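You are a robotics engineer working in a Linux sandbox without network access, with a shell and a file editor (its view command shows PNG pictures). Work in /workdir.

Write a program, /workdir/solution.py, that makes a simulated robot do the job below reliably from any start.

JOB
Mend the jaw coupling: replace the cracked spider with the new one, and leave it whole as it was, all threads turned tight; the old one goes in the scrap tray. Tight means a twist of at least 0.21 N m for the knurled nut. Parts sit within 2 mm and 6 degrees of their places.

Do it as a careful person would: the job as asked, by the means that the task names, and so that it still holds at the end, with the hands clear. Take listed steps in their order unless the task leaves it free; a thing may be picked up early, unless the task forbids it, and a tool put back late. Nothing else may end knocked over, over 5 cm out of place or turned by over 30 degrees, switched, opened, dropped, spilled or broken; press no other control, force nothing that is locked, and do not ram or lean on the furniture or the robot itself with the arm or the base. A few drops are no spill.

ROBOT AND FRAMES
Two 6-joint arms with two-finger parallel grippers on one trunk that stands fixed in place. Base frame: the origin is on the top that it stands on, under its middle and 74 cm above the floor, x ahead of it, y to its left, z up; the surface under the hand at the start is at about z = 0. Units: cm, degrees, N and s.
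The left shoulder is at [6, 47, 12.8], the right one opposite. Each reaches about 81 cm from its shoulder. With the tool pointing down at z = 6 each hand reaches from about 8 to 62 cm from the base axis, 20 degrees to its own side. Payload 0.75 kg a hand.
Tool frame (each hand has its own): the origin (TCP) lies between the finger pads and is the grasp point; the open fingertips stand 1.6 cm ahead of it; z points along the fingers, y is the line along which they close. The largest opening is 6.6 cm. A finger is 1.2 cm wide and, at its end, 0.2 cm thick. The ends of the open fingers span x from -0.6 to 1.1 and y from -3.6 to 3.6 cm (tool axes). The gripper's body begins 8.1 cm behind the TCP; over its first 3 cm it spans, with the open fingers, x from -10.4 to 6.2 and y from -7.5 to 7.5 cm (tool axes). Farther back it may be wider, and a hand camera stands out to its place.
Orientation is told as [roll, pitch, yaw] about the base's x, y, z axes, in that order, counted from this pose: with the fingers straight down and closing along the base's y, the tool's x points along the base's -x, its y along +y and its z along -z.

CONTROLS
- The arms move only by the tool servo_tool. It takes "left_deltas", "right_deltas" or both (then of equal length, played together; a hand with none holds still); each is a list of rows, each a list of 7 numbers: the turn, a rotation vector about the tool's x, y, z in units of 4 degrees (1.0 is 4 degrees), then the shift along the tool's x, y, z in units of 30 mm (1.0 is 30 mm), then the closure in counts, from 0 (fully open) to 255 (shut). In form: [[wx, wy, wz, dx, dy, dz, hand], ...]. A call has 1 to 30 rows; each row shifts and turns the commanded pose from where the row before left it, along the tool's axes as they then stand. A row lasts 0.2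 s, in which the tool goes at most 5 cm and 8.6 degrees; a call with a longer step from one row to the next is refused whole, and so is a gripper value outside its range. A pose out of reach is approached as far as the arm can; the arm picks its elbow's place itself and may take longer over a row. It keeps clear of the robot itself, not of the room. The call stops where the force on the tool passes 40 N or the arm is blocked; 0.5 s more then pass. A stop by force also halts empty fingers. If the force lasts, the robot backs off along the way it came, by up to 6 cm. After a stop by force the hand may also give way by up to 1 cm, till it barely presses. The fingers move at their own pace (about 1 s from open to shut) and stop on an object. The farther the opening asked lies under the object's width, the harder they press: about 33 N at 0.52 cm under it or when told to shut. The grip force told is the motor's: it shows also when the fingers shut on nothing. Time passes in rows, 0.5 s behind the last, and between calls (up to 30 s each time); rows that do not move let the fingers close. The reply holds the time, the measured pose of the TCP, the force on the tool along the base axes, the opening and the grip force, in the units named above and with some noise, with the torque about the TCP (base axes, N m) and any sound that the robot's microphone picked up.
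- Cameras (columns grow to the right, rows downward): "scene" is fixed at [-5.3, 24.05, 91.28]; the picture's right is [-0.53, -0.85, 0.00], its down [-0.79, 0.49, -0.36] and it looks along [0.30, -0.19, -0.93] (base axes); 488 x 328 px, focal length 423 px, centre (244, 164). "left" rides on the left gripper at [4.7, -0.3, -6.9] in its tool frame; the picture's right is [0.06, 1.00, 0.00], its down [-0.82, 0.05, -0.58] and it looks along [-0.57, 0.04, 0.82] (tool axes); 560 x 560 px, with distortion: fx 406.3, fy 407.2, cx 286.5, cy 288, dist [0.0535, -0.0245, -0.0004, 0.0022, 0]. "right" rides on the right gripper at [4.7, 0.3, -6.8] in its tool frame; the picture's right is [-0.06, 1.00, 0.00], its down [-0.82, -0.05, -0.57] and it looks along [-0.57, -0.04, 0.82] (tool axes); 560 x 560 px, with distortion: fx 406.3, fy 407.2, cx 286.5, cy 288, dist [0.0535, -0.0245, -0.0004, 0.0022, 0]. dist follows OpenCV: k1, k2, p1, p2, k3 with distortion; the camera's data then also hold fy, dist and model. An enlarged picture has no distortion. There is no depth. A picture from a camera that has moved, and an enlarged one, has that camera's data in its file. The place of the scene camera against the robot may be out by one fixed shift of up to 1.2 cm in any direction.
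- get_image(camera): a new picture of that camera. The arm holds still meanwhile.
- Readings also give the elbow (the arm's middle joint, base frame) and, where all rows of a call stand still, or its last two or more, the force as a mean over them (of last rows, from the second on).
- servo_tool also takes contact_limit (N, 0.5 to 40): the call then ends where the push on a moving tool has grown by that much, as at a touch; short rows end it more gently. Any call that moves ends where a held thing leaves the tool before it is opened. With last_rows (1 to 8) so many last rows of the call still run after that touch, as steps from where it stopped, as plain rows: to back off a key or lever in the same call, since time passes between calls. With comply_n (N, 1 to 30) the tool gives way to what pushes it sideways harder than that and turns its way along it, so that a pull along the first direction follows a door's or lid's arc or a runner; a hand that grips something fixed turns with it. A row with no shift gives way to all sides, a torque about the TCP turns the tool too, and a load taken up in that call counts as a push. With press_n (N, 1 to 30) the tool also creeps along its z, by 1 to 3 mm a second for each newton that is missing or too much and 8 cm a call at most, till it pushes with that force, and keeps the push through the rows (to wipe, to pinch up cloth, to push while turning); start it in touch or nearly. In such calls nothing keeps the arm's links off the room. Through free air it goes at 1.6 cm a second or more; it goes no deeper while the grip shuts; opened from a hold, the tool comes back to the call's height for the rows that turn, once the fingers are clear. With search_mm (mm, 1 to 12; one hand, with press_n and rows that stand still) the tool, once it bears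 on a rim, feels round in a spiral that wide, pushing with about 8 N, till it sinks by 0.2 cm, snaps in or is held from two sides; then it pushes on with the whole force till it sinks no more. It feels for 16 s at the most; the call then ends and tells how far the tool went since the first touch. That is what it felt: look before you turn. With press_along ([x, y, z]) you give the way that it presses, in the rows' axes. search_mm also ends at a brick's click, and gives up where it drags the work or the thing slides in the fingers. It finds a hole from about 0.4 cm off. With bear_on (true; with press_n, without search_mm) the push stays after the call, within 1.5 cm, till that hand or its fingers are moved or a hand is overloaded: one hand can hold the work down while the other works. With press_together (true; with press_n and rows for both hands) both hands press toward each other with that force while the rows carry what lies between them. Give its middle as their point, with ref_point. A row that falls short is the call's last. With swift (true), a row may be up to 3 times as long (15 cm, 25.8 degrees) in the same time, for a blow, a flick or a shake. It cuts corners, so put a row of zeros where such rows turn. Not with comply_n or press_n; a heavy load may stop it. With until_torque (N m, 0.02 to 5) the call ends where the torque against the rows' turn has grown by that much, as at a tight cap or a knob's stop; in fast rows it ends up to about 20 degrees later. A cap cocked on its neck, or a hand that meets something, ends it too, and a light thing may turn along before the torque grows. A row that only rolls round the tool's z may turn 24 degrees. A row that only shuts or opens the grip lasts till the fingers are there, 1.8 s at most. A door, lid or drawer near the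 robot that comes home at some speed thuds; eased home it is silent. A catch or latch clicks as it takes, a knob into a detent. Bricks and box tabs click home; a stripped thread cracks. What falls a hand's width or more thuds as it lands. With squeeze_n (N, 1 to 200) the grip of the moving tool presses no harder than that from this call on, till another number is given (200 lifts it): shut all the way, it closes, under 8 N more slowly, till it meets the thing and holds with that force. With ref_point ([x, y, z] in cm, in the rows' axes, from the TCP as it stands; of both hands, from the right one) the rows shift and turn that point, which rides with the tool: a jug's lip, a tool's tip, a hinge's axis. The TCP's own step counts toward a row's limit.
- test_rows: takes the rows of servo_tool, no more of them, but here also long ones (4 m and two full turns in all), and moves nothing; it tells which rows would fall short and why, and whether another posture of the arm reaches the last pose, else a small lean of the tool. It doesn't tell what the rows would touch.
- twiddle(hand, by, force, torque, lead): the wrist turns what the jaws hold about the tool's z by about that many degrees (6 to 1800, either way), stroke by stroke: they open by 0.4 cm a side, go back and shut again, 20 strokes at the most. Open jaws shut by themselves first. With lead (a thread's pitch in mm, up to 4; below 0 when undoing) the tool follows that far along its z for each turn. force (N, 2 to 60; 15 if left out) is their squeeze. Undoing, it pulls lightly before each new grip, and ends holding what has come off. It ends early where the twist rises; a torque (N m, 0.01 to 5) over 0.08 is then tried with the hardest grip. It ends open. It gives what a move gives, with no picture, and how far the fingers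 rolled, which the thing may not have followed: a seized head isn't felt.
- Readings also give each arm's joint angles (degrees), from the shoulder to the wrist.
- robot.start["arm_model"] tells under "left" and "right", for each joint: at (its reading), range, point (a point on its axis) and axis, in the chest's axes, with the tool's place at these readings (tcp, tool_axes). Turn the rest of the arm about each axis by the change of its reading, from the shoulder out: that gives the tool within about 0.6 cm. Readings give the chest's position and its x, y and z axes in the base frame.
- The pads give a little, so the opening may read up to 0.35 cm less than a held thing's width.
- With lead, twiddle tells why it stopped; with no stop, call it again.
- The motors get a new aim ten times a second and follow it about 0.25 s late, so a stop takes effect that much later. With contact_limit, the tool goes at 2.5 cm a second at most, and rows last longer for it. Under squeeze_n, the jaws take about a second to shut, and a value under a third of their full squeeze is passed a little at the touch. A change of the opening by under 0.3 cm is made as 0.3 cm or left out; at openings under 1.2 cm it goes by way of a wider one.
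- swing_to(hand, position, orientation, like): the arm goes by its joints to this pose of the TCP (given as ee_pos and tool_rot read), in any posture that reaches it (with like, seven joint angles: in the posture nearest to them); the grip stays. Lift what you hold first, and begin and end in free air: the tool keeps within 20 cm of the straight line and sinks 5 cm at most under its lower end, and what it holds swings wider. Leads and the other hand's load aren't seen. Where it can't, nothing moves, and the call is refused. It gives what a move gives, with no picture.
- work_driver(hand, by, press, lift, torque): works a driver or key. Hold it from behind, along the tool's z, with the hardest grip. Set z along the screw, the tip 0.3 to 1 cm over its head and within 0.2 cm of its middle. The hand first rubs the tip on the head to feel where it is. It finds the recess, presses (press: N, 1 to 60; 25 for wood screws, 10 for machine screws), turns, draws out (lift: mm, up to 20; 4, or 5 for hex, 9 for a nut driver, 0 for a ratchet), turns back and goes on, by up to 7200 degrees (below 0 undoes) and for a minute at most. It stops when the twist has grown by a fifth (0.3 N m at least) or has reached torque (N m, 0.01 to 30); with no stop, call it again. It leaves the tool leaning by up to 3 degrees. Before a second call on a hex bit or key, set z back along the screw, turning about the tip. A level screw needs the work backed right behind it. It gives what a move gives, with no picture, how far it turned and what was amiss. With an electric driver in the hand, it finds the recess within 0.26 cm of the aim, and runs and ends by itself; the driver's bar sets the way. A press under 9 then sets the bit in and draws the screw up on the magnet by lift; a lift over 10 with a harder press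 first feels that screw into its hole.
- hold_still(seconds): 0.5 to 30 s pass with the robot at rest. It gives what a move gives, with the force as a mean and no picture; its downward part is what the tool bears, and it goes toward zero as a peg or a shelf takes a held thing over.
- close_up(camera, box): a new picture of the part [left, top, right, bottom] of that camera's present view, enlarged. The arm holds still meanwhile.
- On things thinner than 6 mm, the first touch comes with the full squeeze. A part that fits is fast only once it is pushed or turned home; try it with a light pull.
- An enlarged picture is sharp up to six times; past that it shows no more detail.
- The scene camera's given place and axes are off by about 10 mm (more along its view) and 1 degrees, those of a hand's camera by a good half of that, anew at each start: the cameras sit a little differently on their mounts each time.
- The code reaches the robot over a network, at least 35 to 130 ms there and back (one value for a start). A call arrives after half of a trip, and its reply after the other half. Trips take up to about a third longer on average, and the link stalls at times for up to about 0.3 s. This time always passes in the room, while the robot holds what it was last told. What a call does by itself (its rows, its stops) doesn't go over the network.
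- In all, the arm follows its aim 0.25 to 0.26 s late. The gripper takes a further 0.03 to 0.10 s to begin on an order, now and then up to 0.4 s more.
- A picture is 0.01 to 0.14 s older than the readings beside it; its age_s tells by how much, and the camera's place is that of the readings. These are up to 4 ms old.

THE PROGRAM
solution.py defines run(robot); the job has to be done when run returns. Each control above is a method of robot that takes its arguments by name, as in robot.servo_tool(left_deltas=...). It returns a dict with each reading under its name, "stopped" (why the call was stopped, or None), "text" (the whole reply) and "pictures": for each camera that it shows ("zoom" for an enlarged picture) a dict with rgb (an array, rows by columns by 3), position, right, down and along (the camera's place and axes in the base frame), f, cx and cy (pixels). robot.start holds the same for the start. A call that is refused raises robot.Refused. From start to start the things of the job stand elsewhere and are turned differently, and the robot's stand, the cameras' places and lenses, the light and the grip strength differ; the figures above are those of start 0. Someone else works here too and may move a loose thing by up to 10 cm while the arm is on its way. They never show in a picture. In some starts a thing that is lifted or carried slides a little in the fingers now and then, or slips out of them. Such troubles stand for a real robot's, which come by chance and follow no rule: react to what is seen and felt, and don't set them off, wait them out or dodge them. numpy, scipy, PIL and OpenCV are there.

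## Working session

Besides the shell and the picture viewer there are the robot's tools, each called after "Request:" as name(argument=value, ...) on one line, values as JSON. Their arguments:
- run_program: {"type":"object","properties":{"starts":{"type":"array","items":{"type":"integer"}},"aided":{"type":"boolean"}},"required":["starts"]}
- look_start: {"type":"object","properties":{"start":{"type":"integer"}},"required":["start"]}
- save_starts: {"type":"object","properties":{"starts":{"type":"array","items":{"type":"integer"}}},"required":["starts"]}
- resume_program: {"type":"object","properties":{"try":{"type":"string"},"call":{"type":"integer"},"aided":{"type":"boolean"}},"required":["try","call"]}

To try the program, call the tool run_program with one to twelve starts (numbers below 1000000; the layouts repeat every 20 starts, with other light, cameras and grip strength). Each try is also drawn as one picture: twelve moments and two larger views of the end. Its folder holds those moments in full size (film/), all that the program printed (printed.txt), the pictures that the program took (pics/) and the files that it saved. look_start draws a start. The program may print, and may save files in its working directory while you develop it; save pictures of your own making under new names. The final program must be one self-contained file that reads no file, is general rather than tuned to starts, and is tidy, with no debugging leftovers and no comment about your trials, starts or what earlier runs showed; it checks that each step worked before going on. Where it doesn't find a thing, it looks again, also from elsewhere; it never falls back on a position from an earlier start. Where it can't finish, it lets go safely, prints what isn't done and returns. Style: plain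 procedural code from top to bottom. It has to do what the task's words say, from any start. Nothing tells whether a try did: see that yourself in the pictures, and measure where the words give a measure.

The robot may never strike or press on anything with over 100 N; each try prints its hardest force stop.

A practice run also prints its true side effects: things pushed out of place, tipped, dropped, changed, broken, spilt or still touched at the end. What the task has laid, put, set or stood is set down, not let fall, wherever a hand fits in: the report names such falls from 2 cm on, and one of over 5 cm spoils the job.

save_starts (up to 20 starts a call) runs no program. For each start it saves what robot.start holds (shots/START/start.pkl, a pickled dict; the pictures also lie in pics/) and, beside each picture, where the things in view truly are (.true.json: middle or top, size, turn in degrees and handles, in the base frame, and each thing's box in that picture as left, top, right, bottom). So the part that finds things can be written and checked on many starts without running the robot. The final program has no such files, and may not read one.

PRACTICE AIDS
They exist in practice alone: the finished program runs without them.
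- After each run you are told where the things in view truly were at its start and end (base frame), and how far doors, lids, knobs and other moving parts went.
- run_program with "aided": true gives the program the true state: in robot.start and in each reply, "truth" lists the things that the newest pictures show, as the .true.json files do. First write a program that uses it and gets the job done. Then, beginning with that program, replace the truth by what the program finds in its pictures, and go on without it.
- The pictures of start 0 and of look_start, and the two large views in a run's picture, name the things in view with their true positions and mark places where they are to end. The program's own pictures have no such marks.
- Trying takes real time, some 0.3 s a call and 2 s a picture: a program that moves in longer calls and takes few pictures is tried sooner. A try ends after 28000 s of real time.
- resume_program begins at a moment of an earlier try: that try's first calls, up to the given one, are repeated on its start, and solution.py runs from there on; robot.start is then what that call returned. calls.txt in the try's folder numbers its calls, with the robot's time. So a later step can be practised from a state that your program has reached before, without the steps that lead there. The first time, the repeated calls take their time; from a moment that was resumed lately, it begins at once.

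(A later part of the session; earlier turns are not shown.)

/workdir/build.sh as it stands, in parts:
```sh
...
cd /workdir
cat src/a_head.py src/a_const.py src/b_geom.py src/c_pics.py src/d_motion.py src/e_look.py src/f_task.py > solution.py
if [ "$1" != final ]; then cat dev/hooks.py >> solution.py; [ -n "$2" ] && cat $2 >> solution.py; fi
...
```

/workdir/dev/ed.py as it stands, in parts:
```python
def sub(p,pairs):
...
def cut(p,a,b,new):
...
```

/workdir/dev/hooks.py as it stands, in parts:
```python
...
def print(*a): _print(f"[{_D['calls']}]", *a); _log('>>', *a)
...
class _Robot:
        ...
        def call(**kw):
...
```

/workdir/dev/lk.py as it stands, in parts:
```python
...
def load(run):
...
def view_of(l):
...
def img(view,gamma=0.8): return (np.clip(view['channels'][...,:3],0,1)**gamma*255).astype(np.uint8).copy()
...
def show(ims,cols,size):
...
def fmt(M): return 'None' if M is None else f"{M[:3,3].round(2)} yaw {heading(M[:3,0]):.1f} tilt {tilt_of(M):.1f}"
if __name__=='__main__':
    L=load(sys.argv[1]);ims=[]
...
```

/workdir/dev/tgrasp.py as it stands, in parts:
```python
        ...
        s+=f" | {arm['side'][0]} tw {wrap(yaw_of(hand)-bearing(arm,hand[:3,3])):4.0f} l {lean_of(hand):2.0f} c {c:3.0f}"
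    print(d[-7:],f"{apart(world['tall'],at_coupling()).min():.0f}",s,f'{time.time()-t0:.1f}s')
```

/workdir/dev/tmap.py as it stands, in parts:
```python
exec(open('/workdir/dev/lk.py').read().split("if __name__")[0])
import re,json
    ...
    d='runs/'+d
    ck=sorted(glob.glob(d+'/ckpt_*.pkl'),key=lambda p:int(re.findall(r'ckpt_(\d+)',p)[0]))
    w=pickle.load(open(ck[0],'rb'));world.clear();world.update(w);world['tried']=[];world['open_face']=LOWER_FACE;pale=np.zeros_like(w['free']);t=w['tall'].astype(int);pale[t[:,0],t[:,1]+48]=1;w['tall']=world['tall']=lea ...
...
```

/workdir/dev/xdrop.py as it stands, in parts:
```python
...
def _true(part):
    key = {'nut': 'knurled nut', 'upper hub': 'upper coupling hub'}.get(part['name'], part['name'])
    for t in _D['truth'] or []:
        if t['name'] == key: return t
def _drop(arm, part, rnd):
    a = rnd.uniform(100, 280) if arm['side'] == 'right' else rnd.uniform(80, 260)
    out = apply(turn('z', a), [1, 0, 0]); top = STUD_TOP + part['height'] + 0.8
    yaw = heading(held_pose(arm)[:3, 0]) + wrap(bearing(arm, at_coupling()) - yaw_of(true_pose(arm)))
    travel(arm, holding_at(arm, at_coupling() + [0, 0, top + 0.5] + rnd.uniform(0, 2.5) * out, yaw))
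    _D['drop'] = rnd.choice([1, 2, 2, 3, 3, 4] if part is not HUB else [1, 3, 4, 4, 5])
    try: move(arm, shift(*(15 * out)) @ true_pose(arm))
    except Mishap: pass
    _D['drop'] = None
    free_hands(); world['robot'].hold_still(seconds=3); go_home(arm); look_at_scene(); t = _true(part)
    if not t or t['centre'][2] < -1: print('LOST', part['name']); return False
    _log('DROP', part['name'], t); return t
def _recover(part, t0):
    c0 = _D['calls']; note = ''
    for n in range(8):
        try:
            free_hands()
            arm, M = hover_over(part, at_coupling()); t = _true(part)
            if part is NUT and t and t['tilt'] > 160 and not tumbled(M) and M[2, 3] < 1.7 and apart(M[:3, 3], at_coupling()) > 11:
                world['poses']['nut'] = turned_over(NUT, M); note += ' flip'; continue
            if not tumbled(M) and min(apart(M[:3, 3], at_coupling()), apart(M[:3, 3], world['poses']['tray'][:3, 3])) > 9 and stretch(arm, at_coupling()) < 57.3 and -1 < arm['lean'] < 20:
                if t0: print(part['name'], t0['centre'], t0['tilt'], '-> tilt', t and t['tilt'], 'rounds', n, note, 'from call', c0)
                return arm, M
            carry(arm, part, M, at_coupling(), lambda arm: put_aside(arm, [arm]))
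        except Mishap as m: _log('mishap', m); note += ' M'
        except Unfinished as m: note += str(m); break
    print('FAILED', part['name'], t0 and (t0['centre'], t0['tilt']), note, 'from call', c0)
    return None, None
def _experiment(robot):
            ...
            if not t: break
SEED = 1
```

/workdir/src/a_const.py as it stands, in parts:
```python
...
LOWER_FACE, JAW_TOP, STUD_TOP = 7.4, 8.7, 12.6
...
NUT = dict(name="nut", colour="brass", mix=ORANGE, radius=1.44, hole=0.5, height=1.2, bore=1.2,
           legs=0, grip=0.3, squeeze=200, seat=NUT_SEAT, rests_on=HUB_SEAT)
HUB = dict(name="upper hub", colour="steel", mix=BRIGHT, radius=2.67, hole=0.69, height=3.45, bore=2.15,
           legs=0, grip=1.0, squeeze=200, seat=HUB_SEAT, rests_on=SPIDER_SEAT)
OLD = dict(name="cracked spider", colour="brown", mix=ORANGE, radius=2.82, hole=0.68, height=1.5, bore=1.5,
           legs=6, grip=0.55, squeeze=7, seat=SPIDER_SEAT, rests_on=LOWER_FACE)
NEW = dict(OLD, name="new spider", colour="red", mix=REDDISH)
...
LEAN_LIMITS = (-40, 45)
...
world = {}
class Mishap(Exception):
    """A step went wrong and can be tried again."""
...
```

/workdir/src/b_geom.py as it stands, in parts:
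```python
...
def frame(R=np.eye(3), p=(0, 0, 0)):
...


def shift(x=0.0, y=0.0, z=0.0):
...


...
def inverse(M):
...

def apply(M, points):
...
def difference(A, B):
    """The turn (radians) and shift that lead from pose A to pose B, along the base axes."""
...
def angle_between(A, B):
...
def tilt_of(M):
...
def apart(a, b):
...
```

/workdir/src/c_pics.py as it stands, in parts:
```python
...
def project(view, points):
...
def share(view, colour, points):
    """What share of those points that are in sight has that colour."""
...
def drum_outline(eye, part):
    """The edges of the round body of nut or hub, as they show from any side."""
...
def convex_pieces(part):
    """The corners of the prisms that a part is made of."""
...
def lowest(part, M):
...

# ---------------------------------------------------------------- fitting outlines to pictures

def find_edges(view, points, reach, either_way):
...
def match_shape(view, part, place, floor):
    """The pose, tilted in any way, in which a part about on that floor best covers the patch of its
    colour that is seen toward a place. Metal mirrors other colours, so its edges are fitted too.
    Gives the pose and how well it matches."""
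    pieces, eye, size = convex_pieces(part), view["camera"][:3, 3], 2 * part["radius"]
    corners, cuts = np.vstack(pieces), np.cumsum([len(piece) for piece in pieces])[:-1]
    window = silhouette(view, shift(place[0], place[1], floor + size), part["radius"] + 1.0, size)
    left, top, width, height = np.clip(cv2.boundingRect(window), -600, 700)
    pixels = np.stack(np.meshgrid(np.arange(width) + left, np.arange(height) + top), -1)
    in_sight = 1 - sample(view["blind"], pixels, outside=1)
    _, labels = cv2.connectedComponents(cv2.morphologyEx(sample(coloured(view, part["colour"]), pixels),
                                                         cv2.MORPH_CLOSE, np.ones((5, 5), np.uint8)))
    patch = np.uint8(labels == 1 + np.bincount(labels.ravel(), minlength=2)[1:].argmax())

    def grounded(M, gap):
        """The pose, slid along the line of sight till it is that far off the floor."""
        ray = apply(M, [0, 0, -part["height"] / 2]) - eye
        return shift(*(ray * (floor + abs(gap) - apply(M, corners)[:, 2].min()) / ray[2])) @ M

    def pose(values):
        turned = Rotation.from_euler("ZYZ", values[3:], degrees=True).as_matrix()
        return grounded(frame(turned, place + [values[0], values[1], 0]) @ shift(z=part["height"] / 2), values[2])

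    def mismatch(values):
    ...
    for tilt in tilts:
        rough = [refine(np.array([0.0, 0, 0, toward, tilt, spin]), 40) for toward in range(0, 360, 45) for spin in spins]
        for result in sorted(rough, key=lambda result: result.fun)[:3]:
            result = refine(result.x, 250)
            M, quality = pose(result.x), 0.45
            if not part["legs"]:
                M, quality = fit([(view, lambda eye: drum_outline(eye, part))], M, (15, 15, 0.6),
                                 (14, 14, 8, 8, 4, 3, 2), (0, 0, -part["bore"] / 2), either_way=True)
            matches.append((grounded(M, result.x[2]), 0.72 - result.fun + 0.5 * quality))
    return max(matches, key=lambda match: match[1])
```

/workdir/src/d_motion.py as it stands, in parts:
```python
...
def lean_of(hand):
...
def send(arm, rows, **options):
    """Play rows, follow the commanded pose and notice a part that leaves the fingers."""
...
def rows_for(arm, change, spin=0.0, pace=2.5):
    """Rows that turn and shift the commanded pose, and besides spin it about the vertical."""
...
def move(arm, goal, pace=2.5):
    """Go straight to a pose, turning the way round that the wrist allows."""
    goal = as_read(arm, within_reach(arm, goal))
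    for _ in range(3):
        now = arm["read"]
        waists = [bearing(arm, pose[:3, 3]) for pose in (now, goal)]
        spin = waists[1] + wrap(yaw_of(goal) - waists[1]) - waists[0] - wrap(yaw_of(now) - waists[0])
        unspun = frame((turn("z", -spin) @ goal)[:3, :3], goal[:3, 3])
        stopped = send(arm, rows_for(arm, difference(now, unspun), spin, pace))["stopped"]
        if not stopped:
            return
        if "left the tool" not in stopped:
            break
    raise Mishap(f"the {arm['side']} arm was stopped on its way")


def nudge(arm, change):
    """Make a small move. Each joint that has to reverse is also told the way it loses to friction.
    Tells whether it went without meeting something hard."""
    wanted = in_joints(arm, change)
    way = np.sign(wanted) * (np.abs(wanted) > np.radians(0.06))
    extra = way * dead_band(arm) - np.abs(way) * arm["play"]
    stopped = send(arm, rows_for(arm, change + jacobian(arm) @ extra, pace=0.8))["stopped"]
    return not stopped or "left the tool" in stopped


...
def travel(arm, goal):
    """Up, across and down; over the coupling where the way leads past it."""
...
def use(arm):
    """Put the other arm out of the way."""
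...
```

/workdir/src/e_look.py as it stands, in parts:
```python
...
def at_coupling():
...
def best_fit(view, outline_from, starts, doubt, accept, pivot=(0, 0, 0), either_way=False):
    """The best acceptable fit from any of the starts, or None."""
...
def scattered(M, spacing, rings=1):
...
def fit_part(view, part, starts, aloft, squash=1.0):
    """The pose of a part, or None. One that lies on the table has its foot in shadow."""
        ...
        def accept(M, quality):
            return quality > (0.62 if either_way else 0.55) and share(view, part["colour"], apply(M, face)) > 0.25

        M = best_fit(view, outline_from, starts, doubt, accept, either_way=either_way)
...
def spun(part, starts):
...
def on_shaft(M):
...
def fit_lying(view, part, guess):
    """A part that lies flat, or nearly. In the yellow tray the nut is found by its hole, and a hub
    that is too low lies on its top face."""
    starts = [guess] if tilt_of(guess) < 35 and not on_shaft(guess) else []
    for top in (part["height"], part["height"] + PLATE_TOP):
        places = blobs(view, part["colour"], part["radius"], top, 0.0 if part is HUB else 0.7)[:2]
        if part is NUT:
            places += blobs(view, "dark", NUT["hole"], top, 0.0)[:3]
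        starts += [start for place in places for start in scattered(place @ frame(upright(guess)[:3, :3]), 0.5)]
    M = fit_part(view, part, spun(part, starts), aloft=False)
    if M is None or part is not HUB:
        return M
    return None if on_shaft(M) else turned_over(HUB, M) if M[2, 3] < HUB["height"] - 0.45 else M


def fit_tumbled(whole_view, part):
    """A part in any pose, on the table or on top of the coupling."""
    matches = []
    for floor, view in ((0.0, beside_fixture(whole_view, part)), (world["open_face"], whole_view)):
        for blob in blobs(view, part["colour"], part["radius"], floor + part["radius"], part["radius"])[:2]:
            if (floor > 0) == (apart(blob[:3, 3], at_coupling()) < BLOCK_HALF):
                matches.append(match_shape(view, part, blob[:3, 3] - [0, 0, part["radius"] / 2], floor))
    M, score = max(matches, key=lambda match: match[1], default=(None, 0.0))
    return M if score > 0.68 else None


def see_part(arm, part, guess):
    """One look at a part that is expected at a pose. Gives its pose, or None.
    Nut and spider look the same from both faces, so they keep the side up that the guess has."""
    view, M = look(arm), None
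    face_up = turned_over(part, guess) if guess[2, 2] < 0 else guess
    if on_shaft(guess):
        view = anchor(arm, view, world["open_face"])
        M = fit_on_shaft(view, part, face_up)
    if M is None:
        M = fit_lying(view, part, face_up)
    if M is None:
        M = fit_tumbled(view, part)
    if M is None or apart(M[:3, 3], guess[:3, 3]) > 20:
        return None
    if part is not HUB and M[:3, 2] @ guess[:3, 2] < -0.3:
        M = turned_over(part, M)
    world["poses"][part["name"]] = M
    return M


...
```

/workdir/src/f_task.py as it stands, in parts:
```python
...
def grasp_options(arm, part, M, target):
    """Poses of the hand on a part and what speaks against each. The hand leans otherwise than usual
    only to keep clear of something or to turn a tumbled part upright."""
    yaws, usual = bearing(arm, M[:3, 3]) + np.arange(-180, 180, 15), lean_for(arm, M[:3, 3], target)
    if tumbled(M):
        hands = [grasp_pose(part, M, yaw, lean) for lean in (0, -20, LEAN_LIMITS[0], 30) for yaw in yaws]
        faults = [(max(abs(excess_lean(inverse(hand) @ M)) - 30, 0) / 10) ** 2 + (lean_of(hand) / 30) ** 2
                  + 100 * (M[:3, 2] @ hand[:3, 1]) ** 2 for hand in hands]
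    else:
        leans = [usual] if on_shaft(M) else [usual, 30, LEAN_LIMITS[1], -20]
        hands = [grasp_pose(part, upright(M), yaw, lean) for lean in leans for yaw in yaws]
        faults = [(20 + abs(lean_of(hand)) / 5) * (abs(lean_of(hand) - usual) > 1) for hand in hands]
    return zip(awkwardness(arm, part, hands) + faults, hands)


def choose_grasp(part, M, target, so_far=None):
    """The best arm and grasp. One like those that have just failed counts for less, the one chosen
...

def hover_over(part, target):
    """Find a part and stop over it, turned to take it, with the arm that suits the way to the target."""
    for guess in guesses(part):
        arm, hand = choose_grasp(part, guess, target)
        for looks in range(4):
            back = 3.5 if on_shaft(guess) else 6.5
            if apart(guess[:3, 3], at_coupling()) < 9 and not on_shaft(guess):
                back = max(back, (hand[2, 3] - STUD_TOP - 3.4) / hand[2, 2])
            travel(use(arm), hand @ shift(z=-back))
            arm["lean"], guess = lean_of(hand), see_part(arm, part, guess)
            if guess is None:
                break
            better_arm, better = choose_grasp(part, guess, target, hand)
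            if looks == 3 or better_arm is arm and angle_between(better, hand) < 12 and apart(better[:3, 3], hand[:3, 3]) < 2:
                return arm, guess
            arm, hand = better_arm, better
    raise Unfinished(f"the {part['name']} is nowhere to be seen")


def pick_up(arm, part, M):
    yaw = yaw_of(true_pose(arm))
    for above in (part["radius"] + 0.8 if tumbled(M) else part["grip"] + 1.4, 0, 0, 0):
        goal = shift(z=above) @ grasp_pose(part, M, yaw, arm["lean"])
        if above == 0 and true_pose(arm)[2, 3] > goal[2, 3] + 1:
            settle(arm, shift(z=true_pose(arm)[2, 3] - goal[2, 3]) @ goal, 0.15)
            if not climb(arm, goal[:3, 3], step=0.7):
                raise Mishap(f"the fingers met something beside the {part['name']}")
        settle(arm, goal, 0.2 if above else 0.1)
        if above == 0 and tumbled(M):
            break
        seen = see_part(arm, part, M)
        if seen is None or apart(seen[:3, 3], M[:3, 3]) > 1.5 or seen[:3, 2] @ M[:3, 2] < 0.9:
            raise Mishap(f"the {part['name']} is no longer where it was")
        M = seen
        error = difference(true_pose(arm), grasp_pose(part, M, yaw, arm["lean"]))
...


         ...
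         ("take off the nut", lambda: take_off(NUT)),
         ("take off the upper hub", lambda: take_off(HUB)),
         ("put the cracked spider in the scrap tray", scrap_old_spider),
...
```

```bash
cd /workdir && cat > /tmp/e5.py <<'E'
exec(open('/workdir/dev/ed.py').read())
sub('src/c_pics.py',[
('''    def grounded(M, gap):
        """The pose, slid along the line of sight till it is that far off the floor."""
        ray = apply(M, [0, 0, -part["height"] / 2]) - eye
        return shift(*(ray * (floor + abs(gap) - apply(M, corners)[:, 2].min()) / ray[2])) @ M

''',''),
('''        return grounded(frame(turned, place + [values[0], values[1], 0]) @ shift(z=part["height"] / 2), values[2])
''','''        M = frame(turned, place + [values[0], values[1], 0]) @ shift(z=part["height"] / 2)
        return grounded(view, M, corners, floor + abs(values[2]))
'''),
('matches.append((grounded(M, result.x[2]), 0.72','matches.append((grounded(view, M, corners, floor + abs(result.x[2])), 0.72'),
('''    pieces, eye, size = convex_pieces(part), view["camera"][:3, 3], 2 * part["radius"]''','''    pieces, size = convex_pieces(part), 2 * part["radius"]'''),
('''# ---------------------------------------------------------------- fitting outlines to pictures
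''','''def grounded(view, M, corners, level):
    """The pose, slid along the line of sight till the lowest of its corners is on that level."""
    points = apply(M, corners)
    ray = points.mean(0) - view["camera"][:3, 3]
    return shift(*(ray * (level - points[:, 2].min()) / ray[2])) @ M


# ---------------------------------------------------------------- fitting outlines to pictures
''')])
sub('src/e_look.py',[
('''            return quality > (0.62 if either_way else 0.55) and share(view, part["colour"], apply(M, face)) > 0.25
''','''            eye = apply(inverse(M), view["camera"][:3, 3])
            return (quality > (0.62 if either_way else 0.55) and (aloft or eye[2] > 0.35 * np.linalg.norm(eye))
                    and share(view, part["colour"], apply(M, face)) > 0.25)
'''),
('''    M = fit_part(view, part, spun(part, starts), aloft=False)
''','''    M = fit_part(view, part, spun(part, starts + [near for start in last for near in scattered(start, 0.7, 2)]), False)
'''),
('''    starts = [guess] if tilt_of(guess) < 35 and not on_shaft(guess) else []
''','''    last = [guess] if tilt_of(guess) < 35 and not on_shaft(guess) else []
    starts = list(last)
'''),
('''def fit_tumbled(whole_view, part):''','''def follow_tumbled(view, part, guess):
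    """A nut or hub that has tumbled and was last seen in about that pose."""
    def accept(M, quality):
        return quality > 0.6 and apart(M[:3, 3], guess[:3, 3]) < 2.5 and M[:3, 2] @ guess[:3, 2] > 0.95

    M = best_fit(view, lambda eye: drum_outline(eye, part), scattered(guess, 0.5, 3), (5, 5, 0.6), accept,
                 (0, 0, -part["bore"] / 2), either_way=True)
    return None if M is None else grounded(view, M, np.vstack(convex_pieces(part)), lowest(part, guess))


def fit_tumbled(whole_view, part):'''),
('''    if M is None:
        M = fit_lying(view, part, face_up)
    if M is None:
        M = fit_tumbled(view, part)
''','''    if M is None and 30 < tilt_of(guess) < 150 and not part["legs"]:
        M = follow_tumbled(view, part, guess)
    if M is None:
        M = fit_lying(view, part, face_up)
        if M is None or part is HUB and 7 < tilt_of(M) < 173:
            otherwise = fit_tumbled(view, part)
            M = M if otherwise is None else otherwise
''')])
sub('src/f_task.py',[('[usual, 30, LEAN_LIMITS[1], -20]','[usual, 22, 32, -20]')])
cut('src/f_task.py','def hover_over(','def pick_up(','''def look_closer(part, guess, target):
    """Look at a guess from the side where the part is best taken, until that side no longer changes.
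    Gives the arm and the part's pose, or None for that."""
    arm, hand = choose_grasp(part, guess, target)
    for _ in range(4):
        back = 3.5 if on_shaft(guess) else 6.5
        if apart(guess[:3, 3], at_coupling()) < 9 and not on_shaft(guess):
            back = max(back, (hand[2, 3] - STUD_TOP - 3.4) / hand[2, 2])
        try:
            travel(use(arm), hand @ shift(z=-back))
        except Mishap:
            world["tried"].append(hand)
        else:
            arm["lean"], guess = lean_of(hand), see_part(arm, part, guess)
            if guess is None:
                break
            looked_with, looked_from = arm, hand
    ...
''') if False else None
sub('src/f_task.py',[('''            travel(use(arm), hand @ shift(z=-back))
            arm["lean"], guess''','''            try:
                travel(use(arm), hand @ shift(z=-back))
            except Mishap:
                world["tried"].append(hand)
                break
            arm["lean"], guess''')])
cut('src/d_motion.py','        stopped = send(arm, rows_for(arm, difference(now, unspun)','def nudge(','''        reply = send(arm, rows_for(arm, difference(now, unspun), spin, pace))
        near = np.linalg.norm(arm["read"][:3, 3] - goal[:3, 3]) < 3 and angle_between(arm["read"], goal) < 10
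        if not reply["stopped"] and (near or "out of reach" not in reply["text"]):
            return
        if reply["stopped"] and "left the tool" not in reply["stopped"]:
            break
    raise Mishap(f"the {arm['side']} arm was stopped on its way")


''')
sub('dev/xdrop.py',[("    if not t or t['centre'][2] < -1: print('LOST', part['name']); return False\n","    if t and t['centre'][2] < -1: print('LOST', part['name']); world['poses'].pop(part['name']); return False\n    t = t or dict(centre=None, tilt=None)\n"),
("    return None, None","    world['poses'].pop(part['name'], None); return None, None"),("SEED = 1","SEED = 2")])
E
python /tmp/e5.py; cat > dev/tsee.py <<'E'
"""tsee.py RUN:START call.. : rerun see_part on saved looks"""
exec(open('/workdir/dev/lk.py').read().split("if __name__")[0])
import os,re
ims=[]
for a in sys.argv[1:]:
    r,s,cs=a.split(':');L=load(r+':'+s);d=glob.glob(f'/workdir/runs/{int(r):03d}_start{s}')[0]
    w=pickle.load(open(sorted(glob.glob(d+'/ckpt_*.pkl'),key=os.path.getmtime)[-1],'rb'));world.update(w)
    for c in cs.split(','):
        l=L[int(c)];arm,v=view_of(l);part=[p for p in (NUT,HUB,OLD,NEW) if p['name']==l['part']][0]
        look=lambda arm:v
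        t0=time.time();M=see_part(arm,part,l['guess'])
        key={'nut':'knurled nut','upper hub':'upper coupling hub'}.get(part['name'],part['name']);t=[(t['centre'],t['tilt']) for t in l['truth'] or [] if t['name']==key]
        print(r,s,c,fmt(M),'| was',fmt(l['result']),t,f'{time.time()-t0:.1f}s')
        im=img(v)
        if M is not None:
            for p in convex_pieces(part): cv2.polylines(im,[cv2.convexHull(project(v,apply(M,p)).round().astype(np.int32))],True,(0,255,0),1)
        cv2.putText(im,f'{s}:{c}',(5,550),0,1.2,(255,0,255),2);ims.append(im)
show(ims,6,230)
E
python dev/tsee.py 23:17:264,305,299 23:5:765,784,793,588,627,669,678,686,699
```

```text
23 17 264 [16.02 -7.35  0.7 ] yaw 0.6 tilt 178.2 | was [ 28.86 -13.36   3.54] yaw 0.7 tilt 5.5 [] 0.5s
23 17 305 [16.05 -7.34  0.68] yaw 0.6 tilt 178.2 | was [ 29.02 -13.22   3.51] yaw 0.7 tilt 5.6 [] 0.3s
23 17 299 [12.54 -3.9   4.1 ] yaw 136.6 tilt 26.0 | was [19.66 -7.78  3.9 ] yaw 0.6 tilt 2.9 [] 3.1s
23 5 765 [ 28.86 -36.43   2.73] yaw -19.4 tilt 89.2 | was None [([29.6, -34.1, 2.7], 90)] 0.1s
23 5 784 [ 28.93 -36.37   2.69] yaw -17.7 tilt 89.2 | was None [([29.6, -34.1, 2.7], 90)] 0.2s
23 5 793 [ 28.92 -36.36   2.69] yaw -17.5 tilt 89.3 | was None [([29.6, -34.1, 2.7], 90)] 0.2s
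23 5 588 [ 28.53 -16.74   3.56] yaw -101.4 tilt 53.3 | was [ 29.05 -16.65   3.36] yaw -98.0 tilt 17.0 [([29.7, -17.7, 2.4], 55)] 1.7s
23 5 627 [ 26.64 -17.21   3.59] yaw -65.8 tilt 53.1 | was [ 26.99 -16.91   3.6 ] yaw -60.3 tilt 18.3 [([27.5, -17.3, 2.4], 55)] 1.6s
23 5 669 [ 26.46 -17.19   3.52] yaw -121.6 tilt 54.8 | was None [([27.7, -18.3, 2.4], 55)] 0.4s
23 5 678 [ 26.42 -17.24   3.54] yaw -121.7 tilt 54.7 | was None [([27.7, -18.3, 2.4], 55)] 0.4s
23 5 686 None | was None [([27.7, -18.3, 2.4], 55)] 2.1s
23 5 699 [ 26.47 -17.19   3.53] yaw -122.9 tilt 54.8 | was [ 26.49 -17.22   3.53] yaw -121.6 tilt 53.9 [([27.7, -18.3, 2.4], 55)] 0.4s
```

View /workdir/pics/t.png

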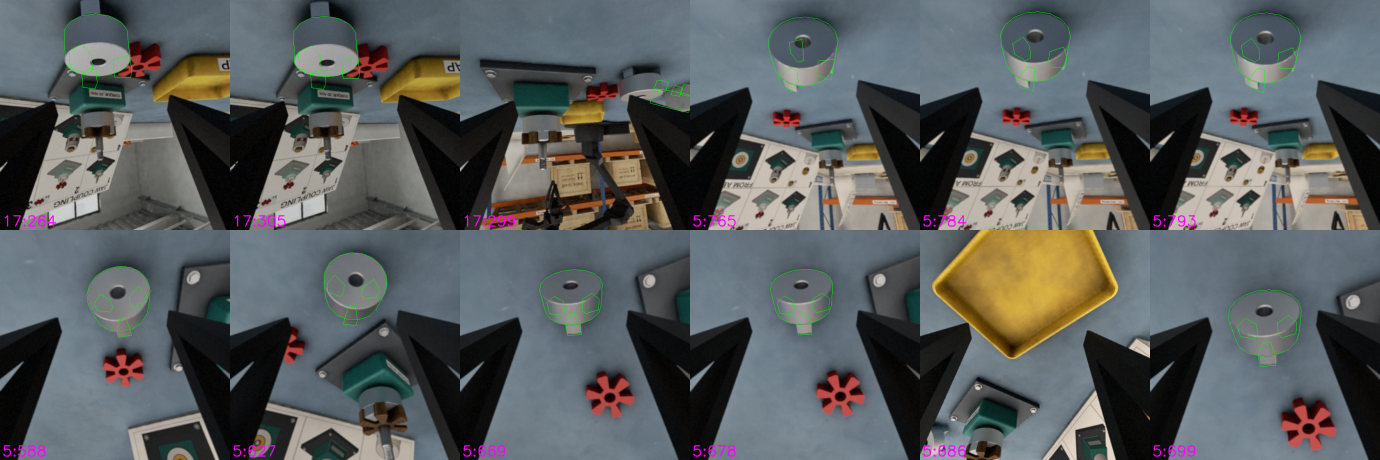

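```bash
cd /workdir; ls; wc -l src/*.py; cat build.sh; cat src/a_head.py src/a_const.py src/b_geom.py
```

```text
build.sh
dev
pics
runs
shots
solution.py
src
start0
   66 src/a_const.py
   13 src/a_head.py
   65 src/b_geom.py
  323 src/c_pics.py
  239 src/d_motion.py
  343 src/e_look.py
  560 src/f_task.py
 1609 total
#!/bin/bash
# build.sh [final | dev [experiment.py]]
cd /workdir
cat src/a_head.py src/a_const.py src/b_geom.py src/c_pics.py src/d_motion.py src/e_look.py src/f_task.py > solution.py
if [ "$1" != final ]; then cat dev/hooks.py >> solution.py; [ -n "$2" ] && cat $2 >> solution.py; fi
python -c "import ast;ast.parse(open('solution.py').read())" && wc -l solution.py
"""Mend a jaw coupling: nut off, hub off, cracked spider to the scrap tray, new spider in,
hub on, nut tight.

Every part is measured in the hand's own camera by fitting its outline to the picture, and
the hand is moved by the difference that is seen. Lengths are in cm, angles in degrees.
A pose is a 4 x 4 matrix; that of a part lies in the middle of its top face.
"""
import cv2
import numpy as np
from scipy.ndimage import map_coordinates
from scipy.optimize import minimize
from scipy.spatial.transform import Rotation

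# Mixes of red, green, blue and warmth that show an edge, and ranges of hue, saturation and value.
BRIGHT = np.array([1, 1, 1, 0]) / 3
GREENISH = np.array([-1.0, 1.0, 0.0, 0.0])
REDDISH = np.array([1.0, -1.0, 0.0, 0.0])
ORANGE = np.array([1.0, 0.0, -1.0, 0.0])
WARMTH = np.array([0.0, 0.0, 0.0, 1.0])
COLOURS = {
    "table": ((188, 224), (0.1, 0.45), (0.25, 0.85)),
    "white": ((0, 360), (0.0, 0.24), (0.58, 9.0)),
    "steel": ((0, 360), (0.0, 0.14), (0.2, 9.0)),
    "green": ((150, 186), (0.42, 1.0), (0.1, 0.7)),
    "yellow": ((34, 56), (0.5, 1.0), (0.25, 9.0)),
    "brass": ((31, 62), (0.35, 1.0), (0.12, 9.0)),
    "brown": ((14, 34), (0.45, 1.0), (0.08, 0.55)),
    "red": ((-14, 13), (0.45, 1.0), (0.15, 9.0)),
    "dark": ((0, 360), (0.0, 1.0), (0.0, 0.25)),
}

# The fixture, from the middle of its foot, and the scrap tray.
PLATE_HALF, PLATE_TOP = 6.57, 0.8
BLOCK_HALF, BLOCK_TOP = 3.6, 4.29
LOWER_FACE, JAW_TOP, STUD_TOP = 7.4, 8.7, 12.6
SPIDER_SEAT, HUB_SEAT, NUT_SEAT = 8.9, 11.1, 12.3
THREAD_LENGTH = 0.7
TIGHT, TIGHTEN_TO = 0.21, 0.33
TRAY_HALF, TRAY_RIM, TRAY_FLOOR = (7.5, 6.0), 3.0, 0.4

# The parts. bore is how far the hole reaches down, grip how far under the top the pads take hold.
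# A spider is soft, so it is squeezed only lightly (N).
SPIDER_LEG = [(1.15, -0.32, 0), (2.62, -0.62, 0), (2.82, -0.46, 0), (2.82, 0.46, 0), (2.62, 0.62, 0), (1.15, 0.32, 0)]
HUB_JAW = [(1.25, -0.3, 0), (2.62, -0.62, 0), (2.62, 0.62, 0), (1.25, 0.3, 0)]
NUT = dict(name="nut", colour="brass", mix=ORANGE, radius=1.44, hole=0.5, height=1.2, bore=1.2,
           legs=0, grip=0.3, squeeze=200, seat=NUT_SEAT, rests_on=HUB_SEAT)
HUB = dict(name="upper hub", colour="steel", mix=BRIGHT, radius=2.67, hole=0.69, height=3.45, bore=2.15,
           legs=0, grip=1.0, squeeze=200, seat=HUB_SEAT, rests_on=SPIDER_SEAT)
OLD = dict(name="cracked spider", colour="brown", mix=ORANGE, radius=2.82, hole=0.68, height=1.5, bore=1.5,
           legs=6, grip=0.55, squeeze=7, seat=SPIDER_SEAT, rests_on=LOWER_FACE)
NEW = dict(OLD, name="new spider", colour="red", mix=REDDISH)

# The tip, inner and outer edge of a shut finger as its camera sees them, in the tool's frame.
FINGER_EDGES = [((0.72, 0, 1.606), (-0.03, 0, 1.606)),
                ((-0.362, 0.055, 1.0), (-2.397, 0.62, -4.5)),
                ((0.957, 0.462, 1.0), (1.441, 1.574, -1.5))]
# The room that the open hand takes up, as boxes in the tool's frame (middle, half size).
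HAND_BOXES = np.array([[(-2.1, 0, -16.1), (8.3, 7.5, 8.0)], [(5.5, 0, -6.3), (2.5, 3.0, 1.8)],
                       [(-0.45, 0, -4.8), (1.95, 6.5, 3.3)], [(0, 0, -0.75), (1.4, 4.9, 0.75)],
                       [(0.25, 0, 0.8), (0.85, 4.0, 0.8)]])
WIDE_OPEN = 6.6
LEAN_LIMITS = (-40, 45)
ARM_LENGTH, WRIST_REACH, WRIST_TO_TOOL = 60.6, 59.6, 20.0
DOWN = np.diag([-1.0, 1.0, -1.0, 1.0])

# The table top, cell by cell, and the height of the tallest things on it.
TALL = 28.0
CELLS = np.stack(np.meshgrid(np.arange(0.0, 65), np.arange(-48.0, 49), [0.0], indexing="ij"), -1)[:, :, 0]

world = {}


class Mishap(Exception):
    """A step went wrong and can be tried again."""


class Unfinished(Exception):
    """The job cannot be finished."""


# ---------------------------------------------------------------- poses

def frame(R=np.eye(3), p=(0, 0, 0)):
    M = np.eye(4)
    M[:3, :3], M[:3, 3] = R, p
    return M


def shift(x=0.0, y=0.0, z=0.0):
    return frame(p=(x, y, z))


def turn(axis, angle):
    return frame(Rotation.from_euler(axis, angle, degrees=True).as_matrix())


def inverse(M):
    return frame(M[:3, :3].T, -M[:3, :3].T @ M[:3, 3])


def apply(M, points):
    return np.asarray(points, float) @ M[:3, :3].T + M[:3, 3]


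def difference(A, B):
    """The turn (radians) and shift that lead from pose A to pose B, along the base axes."""
    return np.r_[Rotation.from_matrix(B[:3, :3] @ A[:3, :3].T).as_rotvec(), B[:3, 3] - A[:3, 3]]


def displaced(M, change):
    return frame(Rotation.from_rotvec(change[:3]).as_matrix() @ M[:3, :3], M[:3, 3] + change[3:])


def angle_between(A, B):
    return np.degrees(np.linalg.norm(difference(A, B)[:3]))


def heading(vector):
    return np.degrees(np.arctan2(vector[1], vector[0]))


def wrap(angle, period=360.0):
    return (angle + period / 2) % period - period / 2


def tilt_of(M):
    return np.degrees(np.arccos(np.clip(M[2, 2], -1, 1)))


def tumbled(M):
    return tilt_of(M) > 12


def turned_over(part, M):
    return M @ shift(z=-part["bore"]) @ turn("x", 180)


def upright(M):
    return shift(*M[:3, 3]) @ turn("z", heading(M[:3, 0]))


def apart(a, b):
    return np.linalg.norm(np.asarray(a)[..., :2] - np.asarray(b)[..., :2], axis=-1)
```

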